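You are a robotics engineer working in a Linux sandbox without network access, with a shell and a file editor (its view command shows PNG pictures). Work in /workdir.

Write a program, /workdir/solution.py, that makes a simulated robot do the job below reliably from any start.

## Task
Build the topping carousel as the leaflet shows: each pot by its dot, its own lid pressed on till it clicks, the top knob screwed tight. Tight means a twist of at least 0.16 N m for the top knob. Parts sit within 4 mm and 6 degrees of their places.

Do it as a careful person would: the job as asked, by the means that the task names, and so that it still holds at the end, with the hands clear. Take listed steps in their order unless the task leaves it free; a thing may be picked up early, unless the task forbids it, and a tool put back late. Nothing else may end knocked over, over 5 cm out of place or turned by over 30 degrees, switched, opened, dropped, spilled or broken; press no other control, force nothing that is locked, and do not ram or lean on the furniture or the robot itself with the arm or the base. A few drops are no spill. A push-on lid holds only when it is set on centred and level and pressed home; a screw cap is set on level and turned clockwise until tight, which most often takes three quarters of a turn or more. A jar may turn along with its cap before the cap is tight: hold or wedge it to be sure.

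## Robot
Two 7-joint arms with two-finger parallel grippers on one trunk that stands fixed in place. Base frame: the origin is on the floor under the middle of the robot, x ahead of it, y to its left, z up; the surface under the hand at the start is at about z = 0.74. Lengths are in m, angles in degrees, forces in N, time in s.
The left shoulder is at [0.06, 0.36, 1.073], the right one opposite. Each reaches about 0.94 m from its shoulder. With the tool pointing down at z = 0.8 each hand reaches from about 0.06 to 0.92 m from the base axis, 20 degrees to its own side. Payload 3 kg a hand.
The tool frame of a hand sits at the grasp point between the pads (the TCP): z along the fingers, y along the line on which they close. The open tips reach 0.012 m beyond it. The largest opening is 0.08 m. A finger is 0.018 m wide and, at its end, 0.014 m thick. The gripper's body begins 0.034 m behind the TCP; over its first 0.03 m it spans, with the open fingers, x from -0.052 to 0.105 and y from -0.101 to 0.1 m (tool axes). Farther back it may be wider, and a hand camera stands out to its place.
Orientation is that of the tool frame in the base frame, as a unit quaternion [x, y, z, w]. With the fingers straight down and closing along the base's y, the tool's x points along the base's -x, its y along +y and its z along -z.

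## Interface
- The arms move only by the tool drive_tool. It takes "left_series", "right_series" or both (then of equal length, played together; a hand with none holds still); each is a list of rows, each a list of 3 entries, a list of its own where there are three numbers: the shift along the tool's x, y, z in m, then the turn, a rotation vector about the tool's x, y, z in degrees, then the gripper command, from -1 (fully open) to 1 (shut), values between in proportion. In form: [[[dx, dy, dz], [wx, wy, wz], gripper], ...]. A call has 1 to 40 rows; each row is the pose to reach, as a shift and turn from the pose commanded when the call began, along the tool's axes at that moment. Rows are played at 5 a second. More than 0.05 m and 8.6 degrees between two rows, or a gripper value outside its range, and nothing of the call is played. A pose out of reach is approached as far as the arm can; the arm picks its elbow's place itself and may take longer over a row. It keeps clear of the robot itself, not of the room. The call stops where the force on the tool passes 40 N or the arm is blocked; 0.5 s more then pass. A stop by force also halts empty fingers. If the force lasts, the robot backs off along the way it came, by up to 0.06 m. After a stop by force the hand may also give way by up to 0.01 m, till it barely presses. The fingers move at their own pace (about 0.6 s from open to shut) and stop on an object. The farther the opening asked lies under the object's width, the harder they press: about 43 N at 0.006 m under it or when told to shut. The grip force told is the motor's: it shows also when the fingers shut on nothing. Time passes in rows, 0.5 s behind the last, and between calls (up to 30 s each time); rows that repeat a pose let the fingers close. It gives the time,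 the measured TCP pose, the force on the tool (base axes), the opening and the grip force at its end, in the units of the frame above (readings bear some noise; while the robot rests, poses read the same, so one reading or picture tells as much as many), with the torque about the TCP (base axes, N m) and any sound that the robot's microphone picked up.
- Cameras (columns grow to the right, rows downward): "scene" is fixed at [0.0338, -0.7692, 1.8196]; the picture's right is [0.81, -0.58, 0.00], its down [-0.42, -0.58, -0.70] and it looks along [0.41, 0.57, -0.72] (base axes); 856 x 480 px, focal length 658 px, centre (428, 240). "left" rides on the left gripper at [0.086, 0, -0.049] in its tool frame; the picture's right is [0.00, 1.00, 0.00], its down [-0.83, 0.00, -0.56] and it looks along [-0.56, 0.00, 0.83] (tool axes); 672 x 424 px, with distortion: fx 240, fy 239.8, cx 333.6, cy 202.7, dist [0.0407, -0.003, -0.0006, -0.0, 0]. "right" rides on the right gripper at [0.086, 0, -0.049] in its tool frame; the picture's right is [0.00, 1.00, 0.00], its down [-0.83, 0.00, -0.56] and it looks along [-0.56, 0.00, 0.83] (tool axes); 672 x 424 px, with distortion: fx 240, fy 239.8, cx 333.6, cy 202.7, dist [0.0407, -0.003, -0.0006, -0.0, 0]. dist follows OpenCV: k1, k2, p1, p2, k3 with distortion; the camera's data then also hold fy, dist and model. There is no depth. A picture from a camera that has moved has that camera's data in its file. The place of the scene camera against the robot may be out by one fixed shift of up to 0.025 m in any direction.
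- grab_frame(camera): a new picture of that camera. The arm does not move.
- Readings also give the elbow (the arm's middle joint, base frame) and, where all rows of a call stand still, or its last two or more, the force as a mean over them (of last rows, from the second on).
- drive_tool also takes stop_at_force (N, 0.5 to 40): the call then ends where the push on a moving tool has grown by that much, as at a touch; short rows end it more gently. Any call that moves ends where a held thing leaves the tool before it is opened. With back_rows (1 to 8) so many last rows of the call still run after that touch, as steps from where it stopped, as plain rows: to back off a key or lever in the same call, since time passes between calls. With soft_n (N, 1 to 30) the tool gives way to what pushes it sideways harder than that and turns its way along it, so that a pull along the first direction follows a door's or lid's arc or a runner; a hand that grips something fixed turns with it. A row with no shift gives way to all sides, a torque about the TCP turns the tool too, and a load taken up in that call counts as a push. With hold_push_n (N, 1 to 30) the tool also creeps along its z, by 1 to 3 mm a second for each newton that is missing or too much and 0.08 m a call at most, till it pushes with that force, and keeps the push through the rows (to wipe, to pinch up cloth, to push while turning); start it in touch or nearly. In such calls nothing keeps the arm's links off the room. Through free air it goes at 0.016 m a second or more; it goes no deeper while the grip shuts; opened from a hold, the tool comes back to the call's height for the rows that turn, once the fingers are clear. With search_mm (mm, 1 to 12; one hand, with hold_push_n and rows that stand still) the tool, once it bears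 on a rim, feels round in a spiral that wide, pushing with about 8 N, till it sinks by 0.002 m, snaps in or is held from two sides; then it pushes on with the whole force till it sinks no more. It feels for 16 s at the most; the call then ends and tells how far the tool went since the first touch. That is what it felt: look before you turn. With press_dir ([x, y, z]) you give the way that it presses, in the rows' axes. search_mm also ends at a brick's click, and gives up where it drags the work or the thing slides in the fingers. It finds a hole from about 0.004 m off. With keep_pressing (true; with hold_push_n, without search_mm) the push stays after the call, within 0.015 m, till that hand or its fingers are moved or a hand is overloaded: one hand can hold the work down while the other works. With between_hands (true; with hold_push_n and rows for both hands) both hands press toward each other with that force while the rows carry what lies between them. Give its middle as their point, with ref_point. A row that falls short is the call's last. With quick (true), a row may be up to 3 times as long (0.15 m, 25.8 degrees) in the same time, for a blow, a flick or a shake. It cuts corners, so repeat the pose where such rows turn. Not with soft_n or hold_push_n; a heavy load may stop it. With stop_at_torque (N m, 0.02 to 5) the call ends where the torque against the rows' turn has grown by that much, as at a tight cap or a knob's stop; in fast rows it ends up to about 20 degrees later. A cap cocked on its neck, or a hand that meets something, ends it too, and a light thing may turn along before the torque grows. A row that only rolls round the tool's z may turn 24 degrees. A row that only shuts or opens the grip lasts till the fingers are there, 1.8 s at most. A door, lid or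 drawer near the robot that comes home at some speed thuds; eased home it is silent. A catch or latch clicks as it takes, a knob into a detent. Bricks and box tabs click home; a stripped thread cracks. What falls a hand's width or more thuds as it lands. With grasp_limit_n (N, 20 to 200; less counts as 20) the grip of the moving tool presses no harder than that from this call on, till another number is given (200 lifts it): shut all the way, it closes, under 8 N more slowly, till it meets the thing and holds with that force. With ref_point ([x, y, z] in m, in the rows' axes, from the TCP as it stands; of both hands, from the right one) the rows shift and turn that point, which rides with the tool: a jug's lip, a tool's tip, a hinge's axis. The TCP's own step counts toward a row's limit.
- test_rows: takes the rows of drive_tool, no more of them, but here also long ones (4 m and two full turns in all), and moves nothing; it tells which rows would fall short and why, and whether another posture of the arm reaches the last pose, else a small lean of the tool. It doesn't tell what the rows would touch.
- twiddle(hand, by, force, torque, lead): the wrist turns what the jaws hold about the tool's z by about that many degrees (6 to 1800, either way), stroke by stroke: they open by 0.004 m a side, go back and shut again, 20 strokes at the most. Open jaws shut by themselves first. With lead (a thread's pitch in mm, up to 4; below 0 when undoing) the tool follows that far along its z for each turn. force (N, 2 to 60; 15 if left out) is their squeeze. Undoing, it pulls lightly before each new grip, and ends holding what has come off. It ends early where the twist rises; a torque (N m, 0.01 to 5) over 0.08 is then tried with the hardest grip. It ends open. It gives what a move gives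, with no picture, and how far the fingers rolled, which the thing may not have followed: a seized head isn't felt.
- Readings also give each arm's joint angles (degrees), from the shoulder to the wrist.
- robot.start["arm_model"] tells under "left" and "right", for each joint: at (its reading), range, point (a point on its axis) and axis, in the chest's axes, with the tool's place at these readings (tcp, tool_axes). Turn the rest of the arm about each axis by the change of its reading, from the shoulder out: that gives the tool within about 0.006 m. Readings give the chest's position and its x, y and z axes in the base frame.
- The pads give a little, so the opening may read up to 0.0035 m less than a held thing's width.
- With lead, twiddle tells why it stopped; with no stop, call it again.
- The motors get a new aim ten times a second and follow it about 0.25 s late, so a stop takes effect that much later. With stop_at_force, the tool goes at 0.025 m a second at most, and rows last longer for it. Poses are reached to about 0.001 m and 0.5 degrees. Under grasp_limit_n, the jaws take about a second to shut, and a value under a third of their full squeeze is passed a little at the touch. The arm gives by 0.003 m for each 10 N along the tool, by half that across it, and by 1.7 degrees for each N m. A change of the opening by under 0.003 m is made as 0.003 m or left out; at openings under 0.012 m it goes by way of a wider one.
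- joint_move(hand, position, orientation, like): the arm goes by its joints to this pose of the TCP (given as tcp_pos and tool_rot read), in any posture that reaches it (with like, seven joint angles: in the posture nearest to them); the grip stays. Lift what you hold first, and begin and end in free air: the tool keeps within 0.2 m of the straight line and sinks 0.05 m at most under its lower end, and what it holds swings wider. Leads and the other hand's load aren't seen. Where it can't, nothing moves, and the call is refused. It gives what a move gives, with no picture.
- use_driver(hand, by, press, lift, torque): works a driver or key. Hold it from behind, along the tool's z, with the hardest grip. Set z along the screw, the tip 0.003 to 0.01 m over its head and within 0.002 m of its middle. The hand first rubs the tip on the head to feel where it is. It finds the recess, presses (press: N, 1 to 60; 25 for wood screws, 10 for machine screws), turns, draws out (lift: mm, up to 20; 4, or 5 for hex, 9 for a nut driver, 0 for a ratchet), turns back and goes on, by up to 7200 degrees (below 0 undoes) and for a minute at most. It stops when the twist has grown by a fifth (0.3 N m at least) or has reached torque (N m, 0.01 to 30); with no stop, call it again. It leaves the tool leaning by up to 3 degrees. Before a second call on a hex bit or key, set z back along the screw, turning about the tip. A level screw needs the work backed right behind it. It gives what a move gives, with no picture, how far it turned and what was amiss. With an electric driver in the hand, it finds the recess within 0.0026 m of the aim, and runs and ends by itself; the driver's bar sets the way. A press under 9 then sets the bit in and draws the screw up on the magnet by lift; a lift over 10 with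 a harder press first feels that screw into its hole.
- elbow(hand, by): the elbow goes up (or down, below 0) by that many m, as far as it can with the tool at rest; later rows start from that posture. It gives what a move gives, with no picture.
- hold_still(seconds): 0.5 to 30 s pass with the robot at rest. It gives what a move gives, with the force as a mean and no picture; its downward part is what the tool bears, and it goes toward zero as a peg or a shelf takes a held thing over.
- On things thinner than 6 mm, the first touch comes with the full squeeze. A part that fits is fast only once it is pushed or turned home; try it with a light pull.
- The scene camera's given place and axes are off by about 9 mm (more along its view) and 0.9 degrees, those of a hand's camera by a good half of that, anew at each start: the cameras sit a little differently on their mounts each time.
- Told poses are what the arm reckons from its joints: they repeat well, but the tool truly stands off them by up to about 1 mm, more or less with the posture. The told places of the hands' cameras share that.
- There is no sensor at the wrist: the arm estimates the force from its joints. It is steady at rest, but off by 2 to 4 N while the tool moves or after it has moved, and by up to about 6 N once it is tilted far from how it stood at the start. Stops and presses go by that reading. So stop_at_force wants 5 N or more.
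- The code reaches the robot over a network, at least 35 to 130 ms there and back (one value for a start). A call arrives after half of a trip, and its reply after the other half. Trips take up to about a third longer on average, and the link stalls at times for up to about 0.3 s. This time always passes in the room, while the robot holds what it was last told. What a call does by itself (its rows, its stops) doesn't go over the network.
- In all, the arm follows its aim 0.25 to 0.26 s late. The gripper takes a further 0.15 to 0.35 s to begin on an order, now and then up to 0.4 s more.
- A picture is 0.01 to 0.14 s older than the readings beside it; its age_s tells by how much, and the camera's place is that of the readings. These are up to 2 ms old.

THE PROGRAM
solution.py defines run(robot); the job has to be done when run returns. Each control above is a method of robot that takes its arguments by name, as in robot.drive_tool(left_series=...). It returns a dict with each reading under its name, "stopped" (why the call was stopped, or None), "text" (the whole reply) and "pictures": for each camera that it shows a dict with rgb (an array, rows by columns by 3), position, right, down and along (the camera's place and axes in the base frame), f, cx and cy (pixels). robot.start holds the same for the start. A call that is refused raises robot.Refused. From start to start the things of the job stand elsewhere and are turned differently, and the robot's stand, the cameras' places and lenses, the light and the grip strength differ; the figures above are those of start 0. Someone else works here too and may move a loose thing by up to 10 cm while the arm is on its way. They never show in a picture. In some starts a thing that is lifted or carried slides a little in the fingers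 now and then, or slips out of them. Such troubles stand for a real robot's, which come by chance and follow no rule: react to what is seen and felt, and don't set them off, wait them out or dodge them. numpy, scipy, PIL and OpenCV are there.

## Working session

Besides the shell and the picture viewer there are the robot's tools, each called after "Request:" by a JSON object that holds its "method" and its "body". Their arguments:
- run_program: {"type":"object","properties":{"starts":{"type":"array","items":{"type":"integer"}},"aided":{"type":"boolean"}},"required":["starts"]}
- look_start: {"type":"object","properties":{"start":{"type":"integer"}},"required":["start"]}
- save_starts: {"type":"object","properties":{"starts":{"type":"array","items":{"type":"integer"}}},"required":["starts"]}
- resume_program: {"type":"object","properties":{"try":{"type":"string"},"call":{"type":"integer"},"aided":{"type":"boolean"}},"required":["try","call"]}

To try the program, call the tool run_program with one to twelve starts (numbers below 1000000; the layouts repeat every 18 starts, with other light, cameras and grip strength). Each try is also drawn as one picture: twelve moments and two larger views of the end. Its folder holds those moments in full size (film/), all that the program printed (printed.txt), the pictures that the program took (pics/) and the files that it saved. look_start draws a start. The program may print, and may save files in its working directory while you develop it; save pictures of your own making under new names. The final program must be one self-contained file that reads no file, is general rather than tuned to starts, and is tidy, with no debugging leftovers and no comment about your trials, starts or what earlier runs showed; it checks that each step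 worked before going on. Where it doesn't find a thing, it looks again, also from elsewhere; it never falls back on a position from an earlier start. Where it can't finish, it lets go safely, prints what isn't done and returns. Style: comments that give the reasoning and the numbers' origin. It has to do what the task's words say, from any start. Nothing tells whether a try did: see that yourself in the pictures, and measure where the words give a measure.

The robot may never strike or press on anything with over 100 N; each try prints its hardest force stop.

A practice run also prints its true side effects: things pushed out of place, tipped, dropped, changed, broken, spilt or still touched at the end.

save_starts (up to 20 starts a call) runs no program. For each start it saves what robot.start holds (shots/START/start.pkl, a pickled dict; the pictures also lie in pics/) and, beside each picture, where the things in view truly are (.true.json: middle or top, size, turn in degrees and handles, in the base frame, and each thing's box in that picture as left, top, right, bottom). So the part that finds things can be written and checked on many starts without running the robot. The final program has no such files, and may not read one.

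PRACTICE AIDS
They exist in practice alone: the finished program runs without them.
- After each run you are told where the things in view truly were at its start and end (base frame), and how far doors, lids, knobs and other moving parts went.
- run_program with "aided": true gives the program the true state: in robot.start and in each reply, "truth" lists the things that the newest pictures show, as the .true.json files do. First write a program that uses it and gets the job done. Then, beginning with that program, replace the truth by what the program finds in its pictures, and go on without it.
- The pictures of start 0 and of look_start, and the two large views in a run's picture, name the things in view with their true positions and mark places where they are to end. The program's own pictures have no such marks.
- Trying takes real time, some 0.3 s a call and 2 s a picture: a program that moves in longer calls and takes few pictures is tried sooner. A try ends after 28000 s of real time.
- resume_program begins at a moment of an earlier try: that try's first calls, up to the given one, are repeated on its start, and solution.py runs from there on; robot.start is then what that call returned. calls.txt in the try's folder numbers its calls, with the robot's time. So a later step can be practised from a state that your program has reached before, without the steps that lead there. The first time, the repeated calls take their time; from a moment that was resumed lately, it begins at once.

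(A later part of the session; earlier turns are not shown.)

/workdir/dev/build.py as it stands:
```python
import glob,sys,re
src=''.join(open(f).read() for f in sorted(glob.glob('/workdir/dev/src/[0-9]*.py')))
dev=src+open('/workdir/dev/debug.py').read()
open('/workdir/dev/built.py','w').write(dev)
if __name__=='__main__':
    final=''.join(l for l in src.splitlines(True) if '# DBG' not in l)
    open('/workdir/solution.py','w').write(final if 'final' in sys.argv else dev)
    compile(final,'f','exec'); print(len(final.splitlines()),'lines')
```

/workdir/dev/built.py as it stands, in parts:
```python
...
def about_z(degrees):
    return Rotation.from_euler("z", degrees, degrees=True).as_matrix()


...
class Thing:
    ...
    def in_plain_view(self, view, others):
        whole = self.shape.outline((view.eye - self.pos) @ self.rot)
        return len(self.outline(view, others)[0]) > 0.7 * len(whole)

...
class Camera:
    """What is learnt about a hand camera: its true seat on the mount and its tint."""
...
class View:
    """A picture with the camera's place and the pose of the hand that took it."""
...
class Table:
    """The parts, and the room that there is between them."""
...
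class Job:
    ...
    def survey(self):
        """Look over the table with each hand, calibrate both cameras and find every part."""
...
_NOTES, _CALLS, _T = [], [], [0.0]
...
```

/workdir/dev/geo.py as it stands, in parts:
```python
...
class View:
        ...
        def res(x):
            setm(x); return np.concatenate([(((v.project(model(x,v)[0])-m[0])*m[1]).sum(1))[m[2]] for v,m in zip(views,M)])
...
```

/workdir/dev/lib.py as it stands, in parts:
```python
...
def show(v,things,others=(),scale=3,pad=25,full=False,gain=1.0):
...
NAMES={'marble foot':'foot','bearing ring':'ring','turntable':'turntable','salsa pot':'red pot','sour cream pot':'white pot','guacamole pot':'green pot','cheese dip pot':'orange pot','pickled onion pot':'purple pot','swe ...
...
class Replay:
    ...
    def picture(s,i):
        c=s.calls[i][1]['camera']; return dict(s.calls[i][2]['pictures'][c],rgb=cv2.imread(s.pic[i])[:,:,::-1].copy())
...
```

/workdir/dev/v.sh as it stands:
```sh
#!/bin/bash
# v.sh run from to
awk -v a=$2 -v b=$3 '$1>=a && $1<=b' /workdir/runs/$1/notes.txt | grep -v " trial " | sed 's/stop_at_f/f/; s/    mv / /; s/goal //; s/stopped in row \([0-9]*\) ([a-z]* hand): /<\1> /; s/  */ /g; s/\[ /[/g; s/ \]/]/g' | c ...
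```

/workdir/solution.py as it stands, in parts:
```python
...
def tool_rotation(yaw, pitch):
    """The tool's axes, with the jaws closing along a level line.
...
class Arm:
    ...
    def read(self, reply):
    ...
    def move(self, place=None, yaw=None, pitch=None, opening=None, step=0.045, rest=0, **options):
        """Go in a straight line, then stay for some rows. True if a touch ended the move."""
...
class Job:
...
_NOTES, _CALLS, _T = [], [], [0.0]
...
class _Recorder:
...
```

```bash
cd /workdir; python3 - <<'E'
import pickle
s,c=pickle.load(open('runs/015_start0/calls.pkl','rb'))
print(s.keys())
print(s['text'][:1500])
for i in (100,101,102):
    print(c[i][0], {k:v for k,v in c[i][2].items() if k not in('truth','pictures','text')})
    print(c[i][2]['text'][:1500])
for n,kw,r in c:
    if n=='grab_frame' and 'truth' in r: last=r
print(last['truth'][:3])
print(s['arm_model']['left'])
E
```

```text
dict_keys(['stopped', 'text', 'time_s', 'left_tcp_pos', 'left_tool_rot', 'left_contact_force', 'left_torque', 'left_width', 'left_grasp_force', 'left_joint angles', 'left_elbow', 'right_tcp_pos', 'right_tool_rot', 'right_contact_force', 'right_torque', 'right_width', 'right_grasp_force', 'right_joint angles', 'right_elbow', 'chest position', 'chest axes', 'truth', 'pictures', 'arm_model'])
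time_s: 0.0
left_tcp_pos: [0.5255, 0.2297, 1.0778]
left_tool_rot: [0.0, 1.0, 0.001, -0.001]
left_contact_force: [0.0, 0.0, 0.0]
left_torque: [0.0, 0.0, 0.0]
left_width: 0.08
left_grasp_force: 0.0
left_joint angles: [9.3, -11.2, 6.1, 130.1, 1.3, 61.1, 14.7]
left_elbow: [0.077, 0.3479, 1.3989]
right_tcp_pos: [0.5709, -0.3238, 1.0318]
right_tool_rot: [0.0, 1.0, -0.001, 0.0]
right_contact_force: [0.0, 0.0, 0.0]
right_torque: [0.0, 0.0, 0.0]
right_width: 0.08
right_grasp_force: 0.0
right_joint angles: [2.0, -3.5, 2.0, 128.8, 0.1, 54.7, 4.0]
right_elbow: [0.123, -0.355, 1.393]
chest position: [-0.0002, 0.0001, 1.0729]
chest axes: [[1.0, 0.0004, 0.0], [-0.0004, 1.0, 0.0], [0.0, 0.0, 1.0]]
grab_frame {'stopped': None, 'taken': ''}
taken
drive_tool {'stopped': None, 'time_s': 186.5, 'left_tcp_pos': [0.5446, 0.0859, 0.9377], 'left_tool_rot': [-0.345, 0.939, 0.0, 0.001], 'left_contact_force': [-0.4, -1.7, -1.9], 'left_torque': [0.05, -0.1, 0.07], 'left_width': 0.0661, 'left_grasp_force': 0.0, 'left_joint angles': [55.8, 12.9, -26.6, 124.7, 8.2, 43.9, 64.1], 'left_elbow': [0.1709, 0.263, 1.3639], 'right_tcp_pos': [0.3297, -0.55, 1.1498], 'right_tool_rot': [0.174, 0.985, 0.001, -0.001], 'right_contact_force': [-0.7, 0.8, -1.6], 'right_torque': [0.1, -0.03, 0.01], 'right_width': 0.08, 'right_grasp_force': 0.1, 'right_joint angles': [-10.4, -44.9, -19.1, 144.6, -13.5, 79.0, -1.5], 'right_elbow': [-0.1099, -0.356, 1.3519], "left joints allow a turn about the tool's z of": [280.0, -90.0], 'chest position': [-0.0002, 0.0001, 1.0729], 'chest axes': [[1.0, 0.0, 0.0], [0.0, 1.0, 0.0], [0.0, 0.0, 1.0]]}
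time_s: 186.5
left_tcp_pos: [0.5446, 0.0859, 0.9377]
left_tool_rot: [-0.345, 0.939, 0.0, 0.001]
left_contact_force: [-0.4, -1.7, -1.9]
left_torque: [0.05, -0.1, 0.07]
left_width: 0.0661
left_grasp_force: 0.0
left_joint angles: [55.8, 12.9, -26.6, 124.7, 8.2, 43.9, 64.1]
left_elbow: [0.1709, 0.263, 1.3639]
right_tcp_pos: [0.3297, -0.55, 1.1498]
right_tool_rot: [0.174, 0.985, 0.001, -0.001]
right_contact_force: [-0.7, 0.8, -1.6]
right_torque: [0.1, -0.03, 0.01]
right_width: 0.08
right_grasp_force: 0.1
right_joint angles: [-10.4, -44.9, -19.1, 144.6, -13.5, 79.0, -1.5]
right_elbow: [-0.1099, -0.356, 1.3519]
left joints allow a turn about the tool's z of: [280.0, -90.0]
chest position: [-0.0002, 0.0001, 1.0729]
chest axes: [[1.0, 0.0, 0.0], [0.0, 1.0, 0.0], [0.0, 0.0, 1.0]]
drive_tool {'stopped': None, 'time_s': 189.9, 'left_tcp_pos': [0.3292, 0.4699, 1.15], 'left_tool_rot': [0.001, 1.0, -0.001, 0.0], 'left_contact_force': [-1.1, -0.7, -0.3], 'left_torque': [-0.13, -0.22, 0.07], 'left_width': 0.0661, 'left_grasp_force': 0.0, 'left_joint angles': [30.9, -64.9, -34.8, 147.2, -31.1, 92.6, 12.7], 'left_elbow': [-0.1371, 0.5319, 1.2678], 'right_tcp_pos': [0.3297, -0.5499, 1.1499], 'right_tool_rot': [0.174, 0.985, 0.001, -0.001], 'right_contact_force': [-0.7, 1.5, -1.1], 'right_torque': [0.05, -0.01, -0.01], 'right_width': 0.08, 'right_grasp_force': 0.0, 'right_joint angles': [-10.4, -44.9, -19.0, 144.6, -13.5, 79.0, -1.5], 'right_elbow': [-0.1099, -0.356, 1.3519], "left joints allow a turn about the tool's z of": [250.0, -200.0], 'chest position': [-0.0002, 0.0001, 1.0729], 'chest axes': [[1.0, 0.0001, 0.0], [-0.0001, 1.0, 0.0], [0.0, 0.0, 1.0]]}
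time_s: 189.9
left_tcp_pos: [0.3292, 0.4699, 1.15]
left_tool_rot: [0.001, 1.0, -0.001, 0.0]
left_contact_force: [-1.1, -0.7, -0.3]
left_torque: [-0.13, -0.22, 0.07]
left_width: 0.0661
left_grasp_force: 0.0
left_joint angles: [30.9, -64.9, -34.8, 147.2, -31.1, 92.6, 12.7]
left_elbow: [-0.1371, 0.5319, 1.2678]
right_tcp_pos: [0.3297, -0.5499, 1.1499]
right_tool_rot: [0.174, 0.985, 0.001, -0.001]
right_contact_force: [-0.7, 1.5, -1.1]
right_torque: [0.05, -0.01, -0.01]
right_width: 0.08
right_grasp_force: 0.0
right_joint angles: [-10.4, -44.9, -19.0, 144.6, -13.5, 79.0, -1.5]
right_elbow: [-0.1099, -0.356, 1.3519]
left joints allow a turn about the tool's z of: [250.0, -200.0]
chest position: [-0.0002, 0.0001, 1.0729]
chest axes: [[1.0, 0.0001, 0.0], [-0.0001, 1.0, 0.0], [0.0, 0.0, 1.0]]
[{'name': 'marble foot', 'centre': [0.622, 0.129, 0.829], 'size': [0.19, 0.19, 0.179], 'yaw': 70.0, 'tilt': 0, 'foot_top_z': [0.74, 0.919]}, {'name': 'bearing ring', 'centre': [0.623, 0.129, 0.77], 'size': [0.054, 0.054, 0.012], 'yaw': -91.0, 'tilt': 0, 'foot_top_z': [0.764, 0.776]}, {'name': 'turntable', 'centre': [0.622, 0.129, 0.796], 'size': [0.24, 0.24, 0.04], 'yaw': -93.0, 'tilt': 0, 'foot_top_z': [0.776, 0.816]}]
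{'at': [9.27, -11.19, 6.12, 130.11, 1.31, 61.11, 14.67], 'range': [[-164.0, 164.0], [-99.0, 99.0], [-164.0, 164.0], [6.0, 174.0], [-164.0, 164.0], [-33.0, 179.0], [-209.0, 119.0]], 'point': [[0.06, 0.36, 0.0], [0.06, 0.36, 0.0], [-0.0005, 0.3699, 0.31], [0.0775, 0.3482, 0.3259], [0.4407, 0.2514, 0.212], [0.4407, 0.2514, 0.212], [0.5257, 0.2293, 0.1049]], 'axis': [[0.0, 0.0, -1.0], [0.1612, 0.9869, 0.0], [0.1915, -0.0313, -0.981], [0.2635, 0.9644, 0.0207], [-0.8465, 0.2209, 0.4844], [0.2529, 0.9675, 0.0007], [0.0012, -0.0011, 1.0]], 'slides': [False, False, False, False, False, False, False], 'tcp': [0.5256, 0.2294, 0.0049], 'tool_axes': [[-1.0, -0.0004, 0.0012], [-0.0004, 1.0, 0.0011], [-0.0012, 0.0011, -1.0]]}
```

```bash
cd /workdir; python3 - <<'E'
import pickle,numpy as np
for run in ('015_start0','015_start8'):
    s,c=pickle.load(open(f'runs/{run}/calls.pkl','rb'))
    print(run)
    shown=0
    for side in ('left','right'):
        seq=[(i,r[f'{side}_tcp_pos'],r[f'{side}_joint angles'],r[f'{side}_elbow']) for i,(n,kw,r) in enumerate(c) if n=='drive_tool' and f'{side}_series' in kw]
        bad=[k for k,x in enumerate(seq) if abs(x[2][2])>70]
        print(side,len(seq),len(bad))
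        if bad:
            k=bad[0]
            for x in seq[max(0,k-4):k+8]: print('  ',x[0],np.round(x[1],2),np.round(x[2]).astype(int),np.round(x[3],2))
E
```

```text
015_start0
left 128 0
right 224 140
   227 [0.55 0.17 0.83] [ 83  62 -50  80  51  61  54] [ 0.16 -0.07  1.17]
   228 [0.55 0.17 0.83] [ 83  62 -50  80  51  61  54] [ 0.16 -0.06  1.17]
   229 [0.55 0.17 0.9 ] [ 85  57 -54  80  47  67  55] [ 0.15 -0.08  1.21]
   231 [0.55 0.17 0.93] [ 85  55 -55  80  46  69  56] [ 0.15 -0.08  1.22]
   232 [ 0.33 -0.55  1.15] [ 103   51 -149  144   24   83  -39] [ 0.06 -0.15  1.33]
   233 [ 0.33 -0.55  1.15] [ 102   51 -149  144   24   83  -39] [ 0.06 -0.16  1.33]
   253 [ 0.33 -0.55  1.16] [ 102   51 -149  142   24   84  -39] [ 0.06 -0.16  1.33]
   254 [ 0.74 -0.4   1.16] [ 130  -32 -122   79  -13   77  -65] [ 0.24 -0.47  1.32]
   255 [ 0.74 -0.4   0.83] [ 136  -51 -136   98  -27   41  -63] [ 0.3  -0.52  1.23]
   257 [ 0.74 -0.4   0.77] [ 138  -57 -140   96  -30   37  -62] [ 0.32 -0.52  1.19]
   259 [ 0.74 -0.4   0.76] [ 138  -60 -139   95  -34   36  -61] [ 0.32 -0.53  1.18]
   260 [ 0.74 -0.4   0.76] [ 138  -60 -139   95  -34   37  -61] [ 0.32 -0.52  1.18]
015_start8
left 246 20
   295 [0.75 0.25 0.83] [  38   54  -38   85   38   56 -171] [0.32 0.22 1.21]
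   296 [0.75 0.25 0.82] [  38   54  -38   85   38   56 -171] [0.32 0.22 1.21]
   297 [0.75 0.25 0.9 ] [  40   48  -42   86   35   62 -170] [0.3  0.22 1.24]
   299 [0.75 0.25 0.98] [  41   42  -44   83   31   70 -168] [0.29 0.24 1.27]
   300 [0.33 0.47 1.15] [ 106   64 -146  147   31   92  -56] [0.03 0.1  1.27]
   388 [ 0.63 -0.11  0.83] [ 81  84 -78  70  80  81  42] [0.19 0.06 1.09]
   390 [ 0.63 -0.11  0.78] [ 78  86 -72  69  79  75  42] [0.2  0.06 1.07]
   392 [ 0.63 -0.11  0.76] [ 77  84 -66  68  75  70  43] [0.21 0.07 1.07]
   393 [ 0.63 -0.11  0.76] [ 77  84 -66  68  75  70  43] [0.21 0.07 1.07]
   394 [ 0.63 -0.11  0.79] [ 78  81 -67  70  73  72  43] [0.2  0.07 1.09]
   395 [0.68 0.22 0.9 ] [ 75  69 -80 103  71  76  36] [0.22 0.09 1.17]
   397 [0.68 0.21 0.85] [ 73  72 -75 103  75  72  35] [0.22 0.09 1.15]
right 114 66
   257 [0.42 0.07 0.75] [ 60  36  -9 122  14  23 -70] [ 0.19 -0.15  1.28]
   258 [0.42 0.07 0.75] [ 60  36  -9 122  14  23 -70] [ 0.19 -0.15  1.28]
   259 [0.42 0.07 0.83] [ 62  25 -11 125  10  31 -67] [ 0.17 -0.18  1.32]
   261 [ 0.33 -0.55  1.15] [  7 -51 -31 144 -24  83   9] [-0.14 -0.43  1.33]
   301 [ 0.59 -0.3   0.83] [ 124  -46 -120  121  -38   50 -102] [ 0.26 -0.53  1.26]
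   303 [ 0.59 -0.3   0.78] [ 129  -52 -126  120  -44   45 -100] [ 0.29 -0.54  1.23]
   305 [ 0.59 -0.29  0.76] [ 131  -54 -129  119  -44   43 -100] [ 0.29 -0.53  1.22]
   306 [ 0.59 -0.29  0.76] [ 131  -54 -129  119  -44   43 -100] [ 0.29 -0.53  1.22]
   307 [ 0.59 -0.29  0.79] [ 128  -51 -125  120  -42   46 -100] [ 0.28 -0.54  1.24]
   308 [0.65 0.08 0.88] [164 -90 -92  84 -88  73 -11] [ 0.39 -0.37  1.07]
   309 [0.65 0.08 0.91] [164 -86 -92  84 -84  74 -11] [ 0.39 -0.37  1.09]
   310 [ 0.59 -0.29  0.83] [ 110  -80 -100  120  -72   72  -73] [ 0.24 -0.63  1.11]
```

```bash
cd /workdir; grep -n "slipped" runs/015_start7/notes.txt; dev/v.sh 015_start7 283 325 150
```

```text
507:269  511.6 TROUBLE green lid it slipped out of the fingers
283 545.8 r [0.7758 0.1209 0.8293] 60/35 err [-1.1 0.6 -0.3] F [3. 1.8 1.6] w 0.0203 j [28 67 8 59 23 25 -48] 
284 547.1 r [0.7757 0.121 0.8592] 60/35 err [-1.6 0.6 -0.6] F [1.2 0.7 0.2] w 0.0203 j [28 63 8 61 22 26 -48] 
285 550.5 r [0.4 0.1299 0.8997] 80/35 err [-1.2 -0.2 -0.4] F [2.3 1.5 0.4] w 0.0203 j [11 26 48 134 40 -4 -70] 
287 553.8 r [0.3998 0.1299 0.8367] 80/35 err [-1.1 -0.7 0.2] F [0.1 1.1 0.3] w 0.0203 j [12 38 47 132 35 -13 -72] f=7 
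288 556.6 r [0.3996 0.1298 0.8207] 80/35 err [-0.5 -0.2 4.1] F [0.9 1.9 1.4] w 0.0203 j [12 40 46 131 34 -14 -72] f=6 <11> touch
289 558.0 r [0.3996 0.1298 0.8248] 80/35 err [-0.5 -0.2 -0.] F [0.9 2.2 1.4] w 0.0362 j [12 40 46 131 34 -14 -72] 
290 559.4 r [0.3996 0.1298 0.8998] 80/35 err [-0.8 -0.6 0.1] F [2.3 0.8 0.] w 0.0362 j [10 26 48 134 37 -4 -68] 
291 559.4 confirm red bottle [0.4005 0.1293 0.7395] [1.2 -0.3 -0.5] yaw 20.3 tilt 0.0 e 0.63 c 0.70
291 559.4 TROUBLE green lid no hand could get at it
292 561.2 r [0.3994 0.1297 0.8998] 80/35 err [-0.6 -0.4 -0.] F [2.3 0.8 0.] w 0.0522 j [10 26 48 134 37 -4 -68] 
293 562.5 r [0.3993 0.1296 0.96] 80/35 err [-0.8 -0.3 0.3] F [1.3 1. 0.3] w 0.0522 j [8 15 51 135 39 5 -64] 
293 562.5 ===== green lid
293 562.5 grips green lid [(5.37, 'left', -15.0, -100.0, -30.0)]
293 562.5 tight route 0.005
294 566.9 r [0.33 -0.55 1.15] -20/0 err [-0.5 0.3 0.1] F [0.8 2.3 0.] w 0.0522 j [-49 -43 10 145 7 78 -22] 
294 566.9 tight route 0.005
295 570.9 l [0.7134 0.1675 0.8868] -100/-15 err [-1.2 -2.6 0.7] F [-2.4 0.5 0.4] w 0.0696 j [52 44 -39 94 14 53 -88] 
296 572.1 l [0.7134 0.1675 0.8368] -100/-15 err [-0.5 -1.9 0.9] F [-0.8 0.1 0.6] w 0.0696 j [50 49 -37 93 16 49 -88] 
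297 572.1 confirm green lid [0.7151 0.1656 0.7449] [1.7 -1.9 1.] yaw -0.0 tilt 0.0 e 0.42 c 0.88
298 575.5 l [0.7151 0.1656 0.7819] -100/-15 err [-0.5 -2.9 1.] F [-0.8 0.1 0.5] w 0.0696 j [48 54 -33 91 17 45 -87] f=7 
299 575.5 confirm green lid [0.7151 0.1663 0.745] [0.1 0.8 0.1] yaw -0.0 tilt 0.0 e 0.39 c 0.88
300 577.4 l [0.7151 0.1663 0.7629] -100/-15 err [-0.2 0.2 0.2] F [-0.4 -0.7 0.4] w 0.0696 j [46 56 -32 90 18 44 -87] f=7 
301 579.2 l [0.7151 0.1664 0.7629] -100/-15 err [-0.1 0.1 0.1] F [-0.5 -0.4 0.5] w 0.0551 j [46 56 -32 90 18 44 -87] 
302 580.4 l [0.7151 0.1664 0.7929] -100/-15 err [-0.1 0.2 0.4] F [-0.5 -0.4 -1.2] w 0.0551 j [48 54 -34 92 18 46 -88] 
303 581.6 l [0.7151 0.1664 0.843] -100/-15 err [-0.2 1. 0.] F [-1.3 -1.1 -1.1] w 0.0551 j [49 48 -36 92 15 50 -88] 
304 584.6 l [0.6765 0.3693 0.9058] -30/-15 err [0.6 0.7 -0.5] F [-0.7 -0.1 -1.7] w 0.0551 j [44 43 -52 98 27 68 -47] 
305 584.6 in hand green lid [-1.1 -1.4 -3.3] lean -1.6 e 0.37
305 584.6 confirm turntable [0.5986 0.3315 0.776] [0.2 0. -0.] yaw 86.3 tilt 0.0 e 0.60 c 0.94
305 584.6 dots [4.3 0. 0.4 0. 0. 0.]
305 584.6 confirm green pot [0.6778 0.3691 0.7799] [1.1 -0.5 -0.6] yaw -2.7 tilt 0.0 e 0.54 c 0.90
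306 587.8 l [0.6793 0.3698 0.8522] -30/-15 err [0.4 0.6 0.2] F [-0.4 0.8 1.4] w 0.0551 j [42 49 -49 98 30 64 -48] f=7 
307 591.1 l [0.6794 0.3699 0.8295] -30/-15 err [1.7 0.3 9.] F [-1.5 -0.1 1.6] w 0.0551 j [41 50 -48 98 31 63 -48] f=6 <14> touch
308 594.8 l [0.6794 0.3699 0.8175] -30/-15 err [1.5 -0.4 18.2] F [0.1 -1.2 2.] w 0.0551 j [41 50 -47 98 31 62 -47] f=22 <15> touch
309 596.9 l [0.6794 0.3699 0.8175] -30/-15 err [1.1 -0.2 18.] F [-1.2 0.5 1.2] w 0.0551 j [41 50 -47 98 31 62 -47] f=12 <7> touch
309 596.9 TROUBLE green lid it did not click
310 598.3 l [0.6794 0.3699 0.9085] -30/-15 err [0. 0.6 -0.8] F [-0.6 0.4 -0.7] w 0.0551 j [43 42 -50 98 25 68 -46] 
311 601.4 l [0.7162 0.1651 0.8663] -100/-15 err [0.2 0.3 -0.5] F [-1.1 0.7 -0.9] w 0.0551 j [50 46 -37 92 14 52 -87] 
312 602.4 l [0.7162 0.1651 0.8413] -100/-15 err [-0.4 -0.1 -1.] F [-1.5 -0.9 -0.9] w 0.0551 j [49 48 -36 92 15 50 -87] 
314 605.8 l [0.7162 0.1651 0.7783] -100/-15 err [0.2 -0. -0.5] F [-1.3 -0.3 0.2] w 0.0551 j [47 55 -33 90 18 45 -87] f=7 
315 608.6 l [0.7162 0.1651 0.7623] -100/-15 err [0.3 -0.1 0.4] F [-1.3 -0.2 2.2] w 0.0551 j [46 57 -32 90 18 44 -87] f=6 
316 610.0 l [0.7162 0.1651 0.7624] -100/-15 err [0.4 -0. -0.6] F [-0.9 -1.1 -0.2] w 0.0702 j [46 57 -32 89 18 44 -87] 
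317 611.4 l [0.7163 0.1651 0.8373] -100/-15 err [0. 0.4 -0.7] F [-1.4 -0.4 0.2] w 0.0702 j [48 49 -35 92 14 50 -87] 
318 611.4 confirm green lid [0.7163 0.1647 0.7458] [0.9 -1.5 0.8] yaw 0.1 tilt 0.0 e 0.43 c 0.88
319 613.2 l [0.7163 0.1652 0.8372] -100/-15 err [-0.2 0.3 0.] F [-0.9 0.2 -0.2] w 0.08 j [48 49 -35 92 14 50 -87] 
320 615.0 l [0.7163 0.1652 0.96] -100/-15 err [0.7 0.2 -0.3] F [-1.6 1.1 -0.2] w 0.08 j [52 39 -40 90 10 61 -87] 
320 615.0 ===== green lid
320 615.0 grips green lid [(5.21, 'left', -15.0, -100.0, -10.0), (5.64, 'left', 15.0, 50.0, -130.0)]
321 616.7 l [0.7163 0.1647 0.8387] -100/-15 err [-0.1 -0.2 -0.5] F [-0.9 -0.4 -0.9] w 0.0699 j [49 49 -36 92 15 50 -87] 
322 616.7 confirm green lid [0.7163 0.1646 0.7456] [-0. -0.1 -0.2] yaw 0.1 tilt 0.0 e 0.45 c 0.88
323 620.1 l [0.7163 0.1646 0.7826] -100/-15 err [-0.2 0.1 -0.6] F [-0.8 0.1 0.6] w 0.0699 j [46 54 -32 90 16 46 -86] f=7 
324 620.1 confirm green lid [0.7161 0.1645 0.7451] [-0.2 -0.1 -0.5] yaw 0.1 tilt 0.0 e 0.37 c 0.88
325 621.9 l [0.7161 0.1645 0.763] -100/-15 err [-0.2 0.1 -0.2] F [-1. 0.5 0.6] w 0.0699 j [46 57 -32 89 18 45 -87] f=7 
```

```bash
cd /workdir; cat dev/mini.py | head -30; cat > /tmp/exp.py <<'E'

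def run(robot):
    robot=_Recorder(robot)
    job=Job(robot); L,R=job.arms
    def el(arm,by=0.3):
        t=_T[0]; p=arm.tcp
        r=robot.elbow(hand=arm.side,by=by); arm.read(r)
        print('elbow',arm.side,round(r['time_s']-t,1),np.round(arm.joints),((arm.tcp-p)*1000).round(1),r['stopped'],[l for l in r['text'].split('\n') if not _re.match(r'(time_s|left_|right_|chest|head|stops so far|\w+ joints allow)', l)])
    def mv(arm,p,y,pi):
        arm.move(np.array(p),y,pi,rest=1); print('mv',arm.side,p,y,pi,np.round(arm.joints),((arm.tcp-p)*1000).round(1))
    def jm(arm,p,y,pi,like):
        t=_T[0]
        try:
            r=robot.joint_move(hand=arm.side,position=list(p),orientation=Rotation.from_matrix(tool_rotation(y,pi)).as_quat().tolist(),like=like)
        except robot.Refused as e:
            print('refused',e); return
        arm.read(r); arm.aim,arm.aim_tool=np.array(p),tool_rotation(y,pi)
        print('jm',arm.side,round(r['time_s']-t,1),np.round(arm.joints),((arm.tcp-p)*1000).round(1),r['stopped'],[l for l in r['text'].split('\n') if not _re.match(r'(time_s|left_|right_|chest|head|stops so far|\w+ joints allow)', l)])
    jm(R,(0.33,-0.55,1.15),-20,0,[-35,-45,0,145,0,78,-15])
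    mv(L,(0.62,0.1,1.0),-100,0); el(L)
    mv(L,(0.62,0.1,1.0),60,0); el(L)
    mv(L,(0.7,0.6,1.0),60,-40); el(L)
    mv(L,(0.6,0.0,1.0),60,-40); el(L); el(L)
    mv(L,(0.33,0.47,1.15),0,0); el(L)
    mv(L,(0.6,-0.2,1.0),-100,0); el(L)
    mv(L,(0.35,0.2,0.9),0,0); el(L)
    mv(L,(0.35,0.6,1.0),0,0); el(L)
    mv(L,(0.8,0.6,1.0),0,0); el(L)
    el(L,-0.15)
    mv(L,(0.6,0.3,1.1),0,0)
    mv(L,(0.33,0.47,1.15),0,0); el(L)
    jm(L,(0.33,0.47,1.15),0,0,[-22,-55,0,148,0,87,-22])
    mv(R,(0.6,0.2,1.0),100,0); el(R)
    mv(R,(0.33,-0.55,1.15),-20,0); el(R)
    mv(R,(0.5,-0.4,1.0),-180,-65) if 0 else None
    mv(R,(0.55,-0.3,1.0),150,0); el(R)
    mv(R,(0.55,-0.3,0.95),150,-65); el(R)
    mv(R,(0.55,-0.3,1.1),150,0)
    jm(R,(0.33,-0.55,1.15),-20,0,[-35,-45,0,145,0,78,-15])
E
python3 dev/build.py; cat /tmp/exp.py >> solution.py
```

```text
import numpy as np, cv2, pickle, json, re
from scipy.spatial.transform import Rotation as Rot
R0=np.diag([-1.,1,-1])
def Rz(d): return Rot.from_euler('z',d,degrees=True).as_matrix()
def Ry(d): return Rot.from_euler('y',d,degrees=True).as_matrix()
def down(yaw=0,pitch=0): return Rz(yaw)@Ry(-pitch)@R0   # pitch>0: fingers lean forward, camera low
def gv(w): return float(np.clip(1-w/0.04,-1,1))
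LOG=[]
class Arm:
    def __init__(s,robot,h):
        s.r=robot; s.h=h; s.upd(robot.start); s.g=-1 if s.w>0.075 else 1; s.cp=s.p.copy(); s.cR=s.R.copy(); s.yaw=0; s.pitch=0
    def upd(s,d):
        s.d=d; s.p=np.array(d[s.h+'_tcp_pos']); s.R=Rot.from_quat(d[s.h+'_tool_rot']).as_matrix(); s.w=d[s.h+'_width']; s.F=d[s.h+'_contact_force']
    def go(s,p=None,yaw=None,pitch=None,g=None,step=0.045,hold=0,say=None,**kw):
        p=s.cp if p is None else np.array(p,float)
        yaw=s.yaw if yaw is None else yaw; pitch=s.pitch if pitch is None else pitch
        if g is not None: s.g=g
        p0=s.cp.copy()
        rest=Rot.from_matrix(down(s.yaw,s.pitch).T@s.cR).as_rotvec(degrees=True)
        n=max(1,int(np.ceil(max(np.linalg.norm(p-p0)/step,(np.linalg.norm(rest)+np.hypot(yaw-s.yaw,pitch-s.pitch))/7.5))))
        P=[(p0+(p-p0)*i/n,down(s.yaw+(yaw-s.yaw)*i/n,s.pitch+(pitch-s.pitch)*i/n)@Rot.from_rotvec(rest*(1-i/n),degrees=True).as_matrix()) for i in range(1,n+1)]
        P+=[P[-1]]*hold
        while P:
            ch=P[:20 if abs(yaw-s.yaw)>150 else 40]; P=P[len(ch):]
            rows=[[(s.cR.T@(q-s.cp)).tolist(),Rot.from_matrix(s.cR.T@R).as_rotvec(degrees=True).tolist(),s.g] for q,R in ch]
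            d=s.r.drive_tool(**{s.h+'_series':rows},**kw); s.upd(d)
            s.cp,s.cR=ch[-1][0].copy(),ch[-1][1]
            if 'out of reach' in d['text']: s.cp=s.p.copy(); s.cR=s.R.copy(); break
            if d['stopped'] or 'hold_push_n' in kw or 'soft_n' in kw:
                if "row's line" in d['text']:
1489 lines
```

Request:
{"method": "run_program", "body": {"starts": [0]}}

```text
start 0: the program crashed; ended at 18 s after 7 calls; force stops 0; side effects: none; picture: runs/016_start0/film.png
truly, at the start (base frame, m): marble foot middle [0.622, 0.129, 0.829], turned 70.0 degrees; bearing ring middle [0.766, 0.548, 0.75], turned -90.0 degrees; turntable middle [0.606, 0.408, 0.764], turned -90.0 degrees; salsa pot middle [0.603, -0.144, 0.765], turned -90.0 degrees; sour cream pot middle [0.747, -0.064, 0.765], turned 23.0 degrees; guacamole pot middle [0.521, -0.062, 0.765], turned -90.0 degrees; cheese dip pot middle [0.685, -0.144, 0.765], turned -90.0 degrees; pickled onion pot middle [0.602, -0.049, 0.765], turned 31.0 degrees; sweet corn pot middle [0.521, -0.144, 0.765], turned -90.0 degrees; spacer column middle [0.406, 0.632, 0.77], turned -39.0 degrees; bottle tier middle [0.773, 0.39, 0.759], turned -90.0 degrees; red sauce bottle middle [0.833, 0.039, 0.785], turned -138.0 degrees; green sauce bottle middle [0.934, -0.163, 0.785], turned -77.0 degrees; red lid middle [0.589, -0.446, 0.747], turned -128.0 degrees; white lid middle [0.603, -0.226, 0.751], turned -90.0 degrees; green lid middle [0.738, -0.401, 0.747], turned -67.0 degrees
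truly, at the end (base frame, m): marble foot middle [0.622, 0.129, 0.829], turned 70.0 degrees; bearing ring middle [0.766, 0.548, 0.75], turned -90.0 degrees; turntable middle [0.606, 0.408, 0.764], turned -90.0 degrees; salsa pot middle [0.603, -0.144, 0.765], turned -90.0 degrees; sour cream pot middle [0.747, -0.064, 0.765], turned 23.0 degrees; guacamole pot middle [0.521, -0.062, 0.765], turned -90.0 degrees; cheese dip pot middle [0.685, -0.144, 0.765], turned -90.0 degrees; pickled onion pot middle [0.602, -0.049, 0.765], turned 31.0 degrees; sweet corn pot middle [0.521, -0.144, 0.765], turned -90.0 degrees; spacer column middle [0.406, 0.632, 0.77], turned -39.0 degrees; bottle tier middle [0.773, 0.39, 0.759], turned -90.0 degrees; red sauce bottle middle [0.833, 0.039, 0.785], turned -138.0 degrees; green sauce bottle middle [0.934, -0.163, 0.785], turned -77.0 degrees; red lid middle [0.589, -0.446, 0.747], turned -128.0 degrees; white lid middle [0.603, -0.226, 0.751], turned -90.0 degrees; green lid middle [0.738, -0.401, 0.747], turned -67.0 degrees
jm right 2.0 [-34. -42.  -1. 145.  -1.  77. -14.] [-0.2  0.1  0.1] None []
mv left (0.62, 0.1, 1.0) -100 0 [ 14.  16.  12. 108.  -4.  56. -73.] [-0.1 -0.5  0. ]
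elbow left 0.9 [ 14.  16.  12. 108.  -4.  56. -73.] [0.  0.1 0.1] None ['left hand out of reach, approached as far as the arm can: row 1']
mv left (0.62, 0.1, 1.0) 60 0 [ 29.  16.  -4. 108.   2.  56.  84.] [ 0.  -0.3  0.1]
elbow left 0.9 [ 29.  16.  -4. 108.   2.  56.  84.] [0.  0.2 0. ] None ['left hand out of reach, approached as far as the arm can: row 1']
Traceback (most recent call last):
  File "solution.py", line 1564, in run
    mv(L,(0.7,0.6,1.0),60,-40); el(L)
    ~~^^^^^^^^^^^^^^^^^^^^^^^^
  File "solution.py", line 1552, in mv
    arm.move(np.array(p),y,pi,rest=1); print('mv',arm.side,p,y,pi,np.round(arm.joints),((arm.tcp-p)*1000).round(1))
    ~~~~~~~~^^^^^^^^^^^^^^^^^^^^^^^^^
  File "solution.py", line 699, in move
    raise Trouble("a pose was out of reach")
<run_path>.Trouble: a pose was out of reach
```

```bash
cd /workdir; python3 - <<'E'
s=open('/tmp/exp.py').read()
s=s.replace("        arm.move(np.array(p),y,pi,rest=1); print(","        with contextlib.suppress(Trouble): arm.move(np.array(p),y,pi,rest=1)\n        print(")
s=s.replace("mv(L,(0.7,0.6,1.0),60,-40); el(L)","mv(L,(0.7,0.3,1.0),60,-40); el(L); el(L,0.05); el(L,0.02)")
open('/tmp/exp.py','w').write(s)
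E
python3 dev/build.py; cat /tmp/exp.py >> solution.py
```

```text
1489 lines
```

Request:
{"method": "run_program", "body": {"starts": [0]}}

```text
start 0: the program ran to its end; ended at 91 s after 39 calls; force stops 0; side effects: none; picture: runs/017_start0/film.png
truly, at the start (base frame, m): marble foot middle [0.622, 0.129, 0.829], turned 70.0 degrees; bearing ring middle [0.766, 0.548, 0.75], turned -90.0 degrees; turntable middle [0.606, 0.408, 0.764], turned -90.0 degrees; salsa pot middle [0.603, -0.144, 0.765], turned -90.0 degrees; sour cream pot middle [0.747, -0.064, 0.765], turned 23.0 degrees; guacamole pot middle [0.521, -0.062, 0.765], turned -90.0 degrees; cheese dip pot middle [0.685, -0.144, 0.765], turned -90.0 degrees; pickled onion pot middle [0.602, -0.049, 0.765], turned 31.0 degrees; sweet corn pot middle [0.521, -0.144, 0.765], turned -90.0 degrees; spacer column middle [0.406, 0.632, 0.77], turned -39.0 degrees; bottle tier middle [0.773, 0.39, 0.759], turned -90.0 degrees; red sauce bottle middle [0.833, 0.039, 0.785], turned -138.0 degrees; green sauce bottle middle [0.934, -0.163, 0.785], turned -77.0 degrees; red lid middle [0.589, -0.446, 0.747], turned -128.0 degrees; white lid middle [0.603, -0.226, 0.751], turned -90.0 degrees; green lid middle [0.738, -0.401, 0.747], turned -67.0 degrees
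truly, at the end (base frame, m): marble foot middle [0.622, 0.129, 0.829], turned 70.0 degrees; bearing ring middle [0.766, 0.548, 0.75], turned -90.0 degrees; turntable middle [0.606, 0.408, 0.764], turned -90.0 degrees; salsa pot middle [0.603, -0.144, 0.765], turned -90.0 degrees; sour cream pot middle [0.747, -0.064, 0.765], turned 23.0 degrees; guacamole pot middle [0.521, -0.062, 0.765], turned -90.0 degrees; cheese dip pot middle [0.685, -0.144, 0.765], turned -90.0 degrees; pickled onion pot middle [0.602, -0.049, 0.765], turned 31.0 degrees; sweet corn pot middle [0.521, -0.144, 0.765], turned -90.0 degrees; spacer column middle [0.406, 0.632, 0.77], turned -39.0 degrees; bottle tier middle [0.773, 0.39, 0.759], turned -90.0 degrees; red sauce bottle middle [0.833, 0.039, 0.785], turned -138.0 degrees; green sauce bottle middle [0.934, -0.163, 0.785], turned -77.0 degrees; red lid middle [0.589, -0.446, 0.747], turned -128.0 degrees; white lid middle [0.603, -0.226, 0.751], turned -90.0 degrees; green lid middle [0.738, -0.401, 0.747], turned -67.0 degrees
46.] [-0.4 -0.8 -0.5]
elbow left 1.1 [ 38.  52.  16.  51. -13.  78. -49.] [0.5 0.6 0.7] None ['left hand out of reach, approached as far as the arm can: row 1']
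mv left (0.35, 0.2, 0.9) 0 0 [ 24. -18.   5. 168.   3.  30.  27.] [0.4 0.3 0. ]
elbow left 0.9 [ 24. -18.   5. 168.   3.  30.  27.] [ 0.  -0.2  0. ] None ['left hand out of reach, approached as far as the arm can: row 1']
mv left (0.35, 0.6, 1.0) 0 0 [ -8. -29. -32. 155. -19.  52. -25.] [-0.3  0.4  0.6]
elbow left 1.1 [-16. -27. -24. 155. -14.  50. -29.] [ 0.9 -0.5  0. ] None ['left hand out of reach, approached as far as the arm can: row 1']
mv left (0.8, 0.6, 1.0) 0 0 [-11.  52. -13.  51.  11.  78. -22.] [ 0.4 -0.1 -0.2]
elbow left 0.9 [-11.  52. -13.  51.  11.  78. -22.] [0.  0.1 0. ] None ['left hand out of reach, approached as far as the arm can: row 1']
elbow left 3.1 [   6.   94. -124.   48.  118.  112.  -35.] [ 0.4 -0.1 -0.3] None ['left hand out of reach, approached as far as the arm can: row 1']
mv left (0.6, 0.3, 1.1) 0 0 [  76.   81. -114.  110.   72.  109.  -39.] [-0.1  0.   0.2]
mv left (0.33, 0.47, 1.15) 0 0 [  82.   82. -138.  144.   44.  108.  -74.] [-0.1 -0.3  0.2]
elbow left 2.0 [ 135.   52. -163.  149.   13.   83.  -37.] [0.  0.5 0.1] None ['left hand out of reach, approached as far as the arm can: row 1']
jm left 6.3 [-25. -50.   2. 149.   2.  81. -24.] [ 0.   0.  -0.2] None []
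mv right (0.6, 0.2, 1.0) 100 0 [ 30.  55.  32.  50. -26.  81. -45.] [-0.1  0.1  0.2]
elbow right 1.1 [ 34.  53.  24.  51. -19.  79. -47.] [ 0.  -0.2 -0.1] None ['right hand out of reach, approached as far as the arm can: row 1']
mv right (0.33, -0.55, 1.15) -20 0 [-22. -43. -10. 145.  -7.  77.  -8.] [-0.2 -0.2 -0.4]
elbow right 0.9 [-22. -43. -10. 145.  -7.  77.  -8.] [-0.1  0.1 -0.2] None ['right hand out of reach, approached as far as the arm can: row 1']
mv right (0.55, -0.3, 1.0) 150 0 [  27.   -4.  -20.  134.   -2.   50. -142.] [-0.3  0.4 -0.7]
elbow right 0.9 [  27.   -4.  -20.  134.   -2.   50. -142.] [-0.1 -0.2  0.1] None ['right hand out of reach, approached as far as the arm can: row 1']
mv right (0.55, -0.3, 0.95) 150 -65 [  19.   -1.   -3.  150. -116.   47.  -31.] [ 0.1  0.6 -0.5]
elbow right 0.9 [  19.   -1.   -3.  150. -115.   47.  -31.] [-0.1 -0.1 -0.1] None ['right hand out of reach, approached as far as the arm can: row 1']
mv right (0.55, -0.3, 1.1) 150 0 [  30.  -12.  -22.  126.   -5.   64. -139.] [-0.1  0.2  0. ]
jm right 3.7 [-34. -42.  -1. 145.  -1.  77. -14.] [0.4 0.1 0.2] None []
```

```bash
cd /workdir/dev; cat > t7.py <<'E'
from lib import *
R=Replay('../runs/015_start7')
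ims=[]
idx=[i for i in sorted(R.pic) if 268<=i<=306]
print(idx)
for i in idx[:3]+idx[-3:]:
    ims.append(R.picture(i)['rgb'][::-1,::-1,::-1])
cv2.imwrite('m.png',np.vstack([np.hstack(ims[k:k+2]) for k in (0,2,4)]))
E
python3 t7.py
```

```text
[273, 275, 278, 280, 285, 290, 296, 298, 304]
```

View /workdir/dev/m.png

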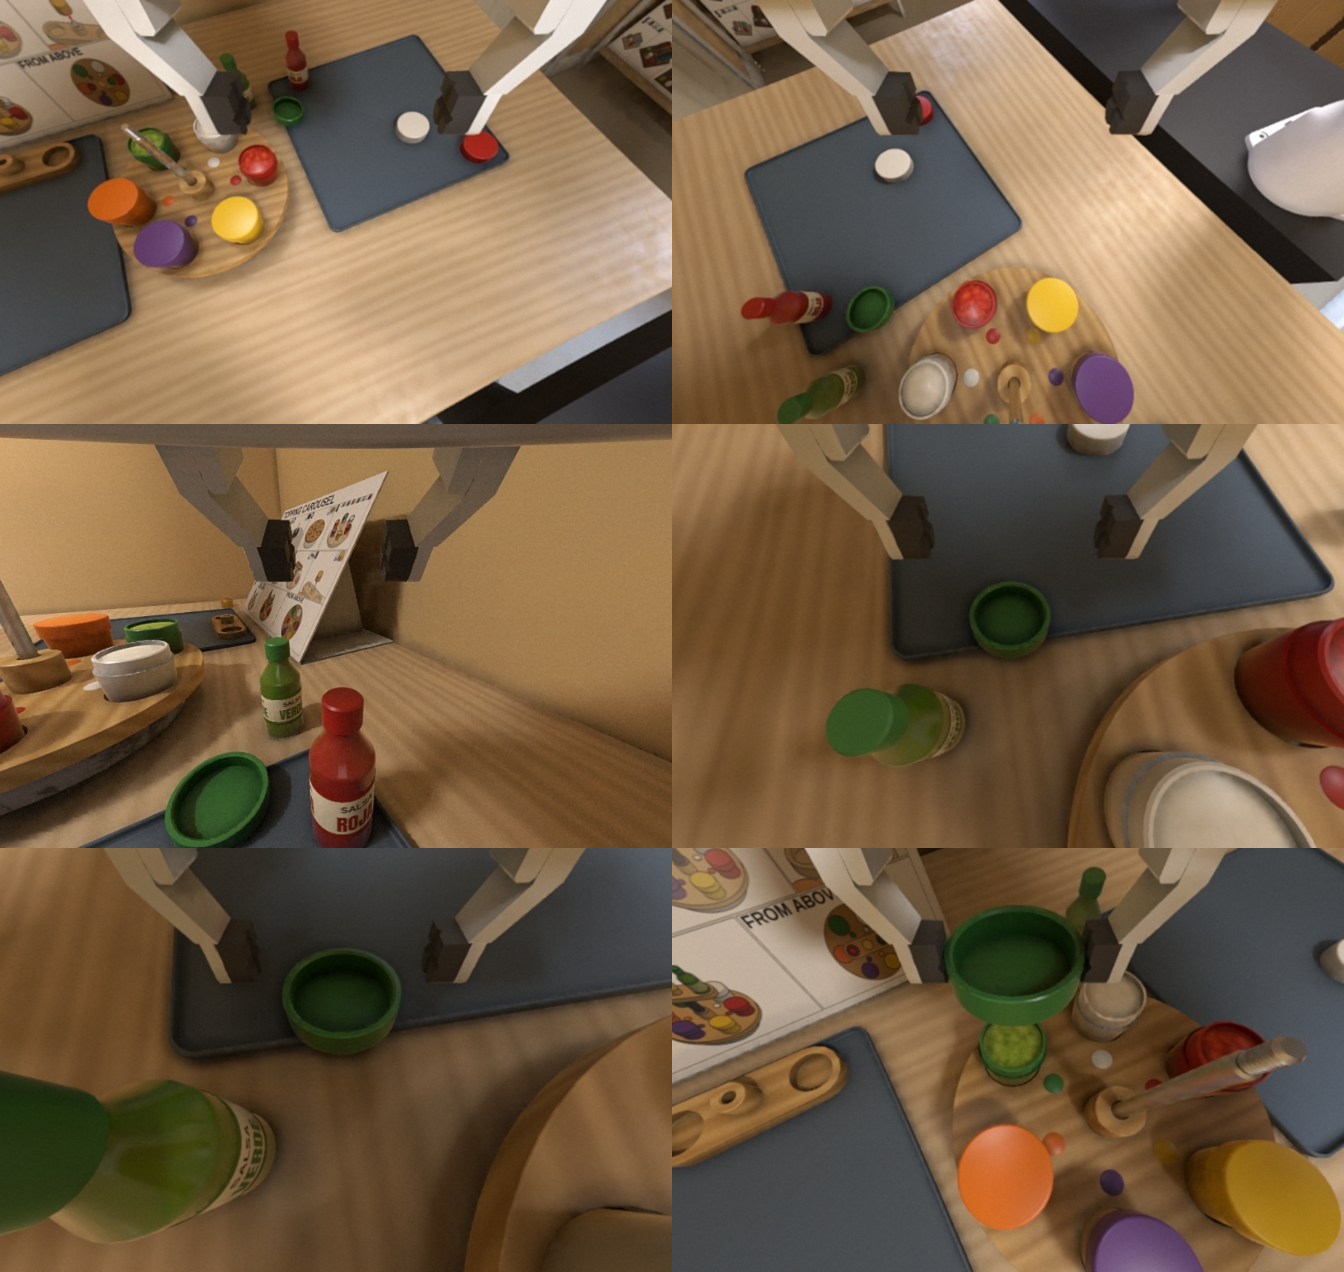

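```bash
cd /workdir/dev; cat > data.py <<'E'
"""Views of the aided runs with calibrated cameras and the true poses."""
from lib import *
def load(d):
    R=Replay(d); built._NOTES.clear(); built._CALLS.clear()
    cache=d+'/cams.pkl'
    if os.path.exists(cache): cams=pickle.load(open(cache,'rb'))
    else:
        job=built.Job(built._Recorder(R)); job.survey(); cams={a.side:a.camera.__dict__ for a in job.arms}; pickle.dump(cams,open(cache,'wb'))
    C={}
    for s,dd in cams.items():
        C[s]=Camera.__new__(Camera); C[s].__dict__.update(dd)
    out=[]; w={'left':0.08,'right':0.08}
    for i,(n,kw,r) in enumerate(R.calls):
        for s in w: w[s]=r.get(s+'_width',w[s])
        if n=='grab_frame' and 'truth' in r: out.append((i,kw['camera'],w[kw['camera']],r['truth']))
    return R,C,out
def things_of(tr):
    T=Table(); res=[]
    for t in tr:
        n=NAMES.get(t['name'],t['name'])
        n={'top knob':'knob','brass knob':'knob'}.get(n,n)
        try: th=T[n]
        except StopIteration: print('?',n); continue
        th.pos=np.array([*t['centre'][:2],t['foot_top_z'][0]]); th.rot=about_z(t['yaw']); th.true_tilt=t['tilt']; th.size=t['size']; res.append(th)
    return T,res
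E
cat > t8.py <<'E'
from data import *
want={k:[] for k in ('bottle','spacer','knob','ring','pot','lid','tier')}; sizes={}
for d in ('015_start5','015_start8','015_start7','015_start0'):
    R,C,L=load('../runs/'+d)
    for i,s,w,tr in L:
        p=R.calls[i][2]['pictures'][s]; eye=np.array(p['position'])
        T,ths=things_of(tr)
        for th in ths:
            sizes[th.kind]=th.size
            if th.kind in want and th.true_tilt<2 and (th.pos[2]<0.746 or th.kind=='spacer'): want[th.kind].append((np.linalg.norm(eye-th.pos),d,i,s,w,th.name,R,C,tr))
print(sizes)
ims=[]
for k,l in want.items():
    l.sort(key=lambda e:e[0]); n=0; last=None
    for dist,d,i,s,w,name,R,C,tr in l:
        if (d,name)==last: continue
        v=View(R.picture(i),C[s],w); T,ths=things_of(tr); th=T[name]
        if not th.in_plain_view(v,ths): continue
        last=(d,name)
        im=show(v,[th],ths,scale=3,pad=10,gain=1.5); f=300/im.shape[0]; im=cv2.resize(im,None,fx=f,fy=f)[:,:330]; ims.append(np.pad(im,((0,300-im.shape[0]),(0,330-im.shape[1]),(0,0))))
        n+=1
        if n==(4 if k in('bottle',) else 2): break
ims+= [ims[0]*0]*(-len(ims)%4)
cv2.imwrite('m.png',np.vstack([np.hstack(ims[k:k+4]) for k in range(0,len(ims),4)]))
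E
python3 t8.py
```

```text
{'foot': [0.19, 0.19, 0.179], 'ring': [0.054, 0.054, 0.012], 'turntable': [0.24, 0.24, 0.04], 'pot': [0.052, 0.052, 0.043], 'spacer': [0.026, 0.026, 0.06], 'tier': [0.16, 0.054, 0.03], 'bottle': [0.036, 0.036, 0.09], 'lid': [0.056, 0.056, 0.015]}
```

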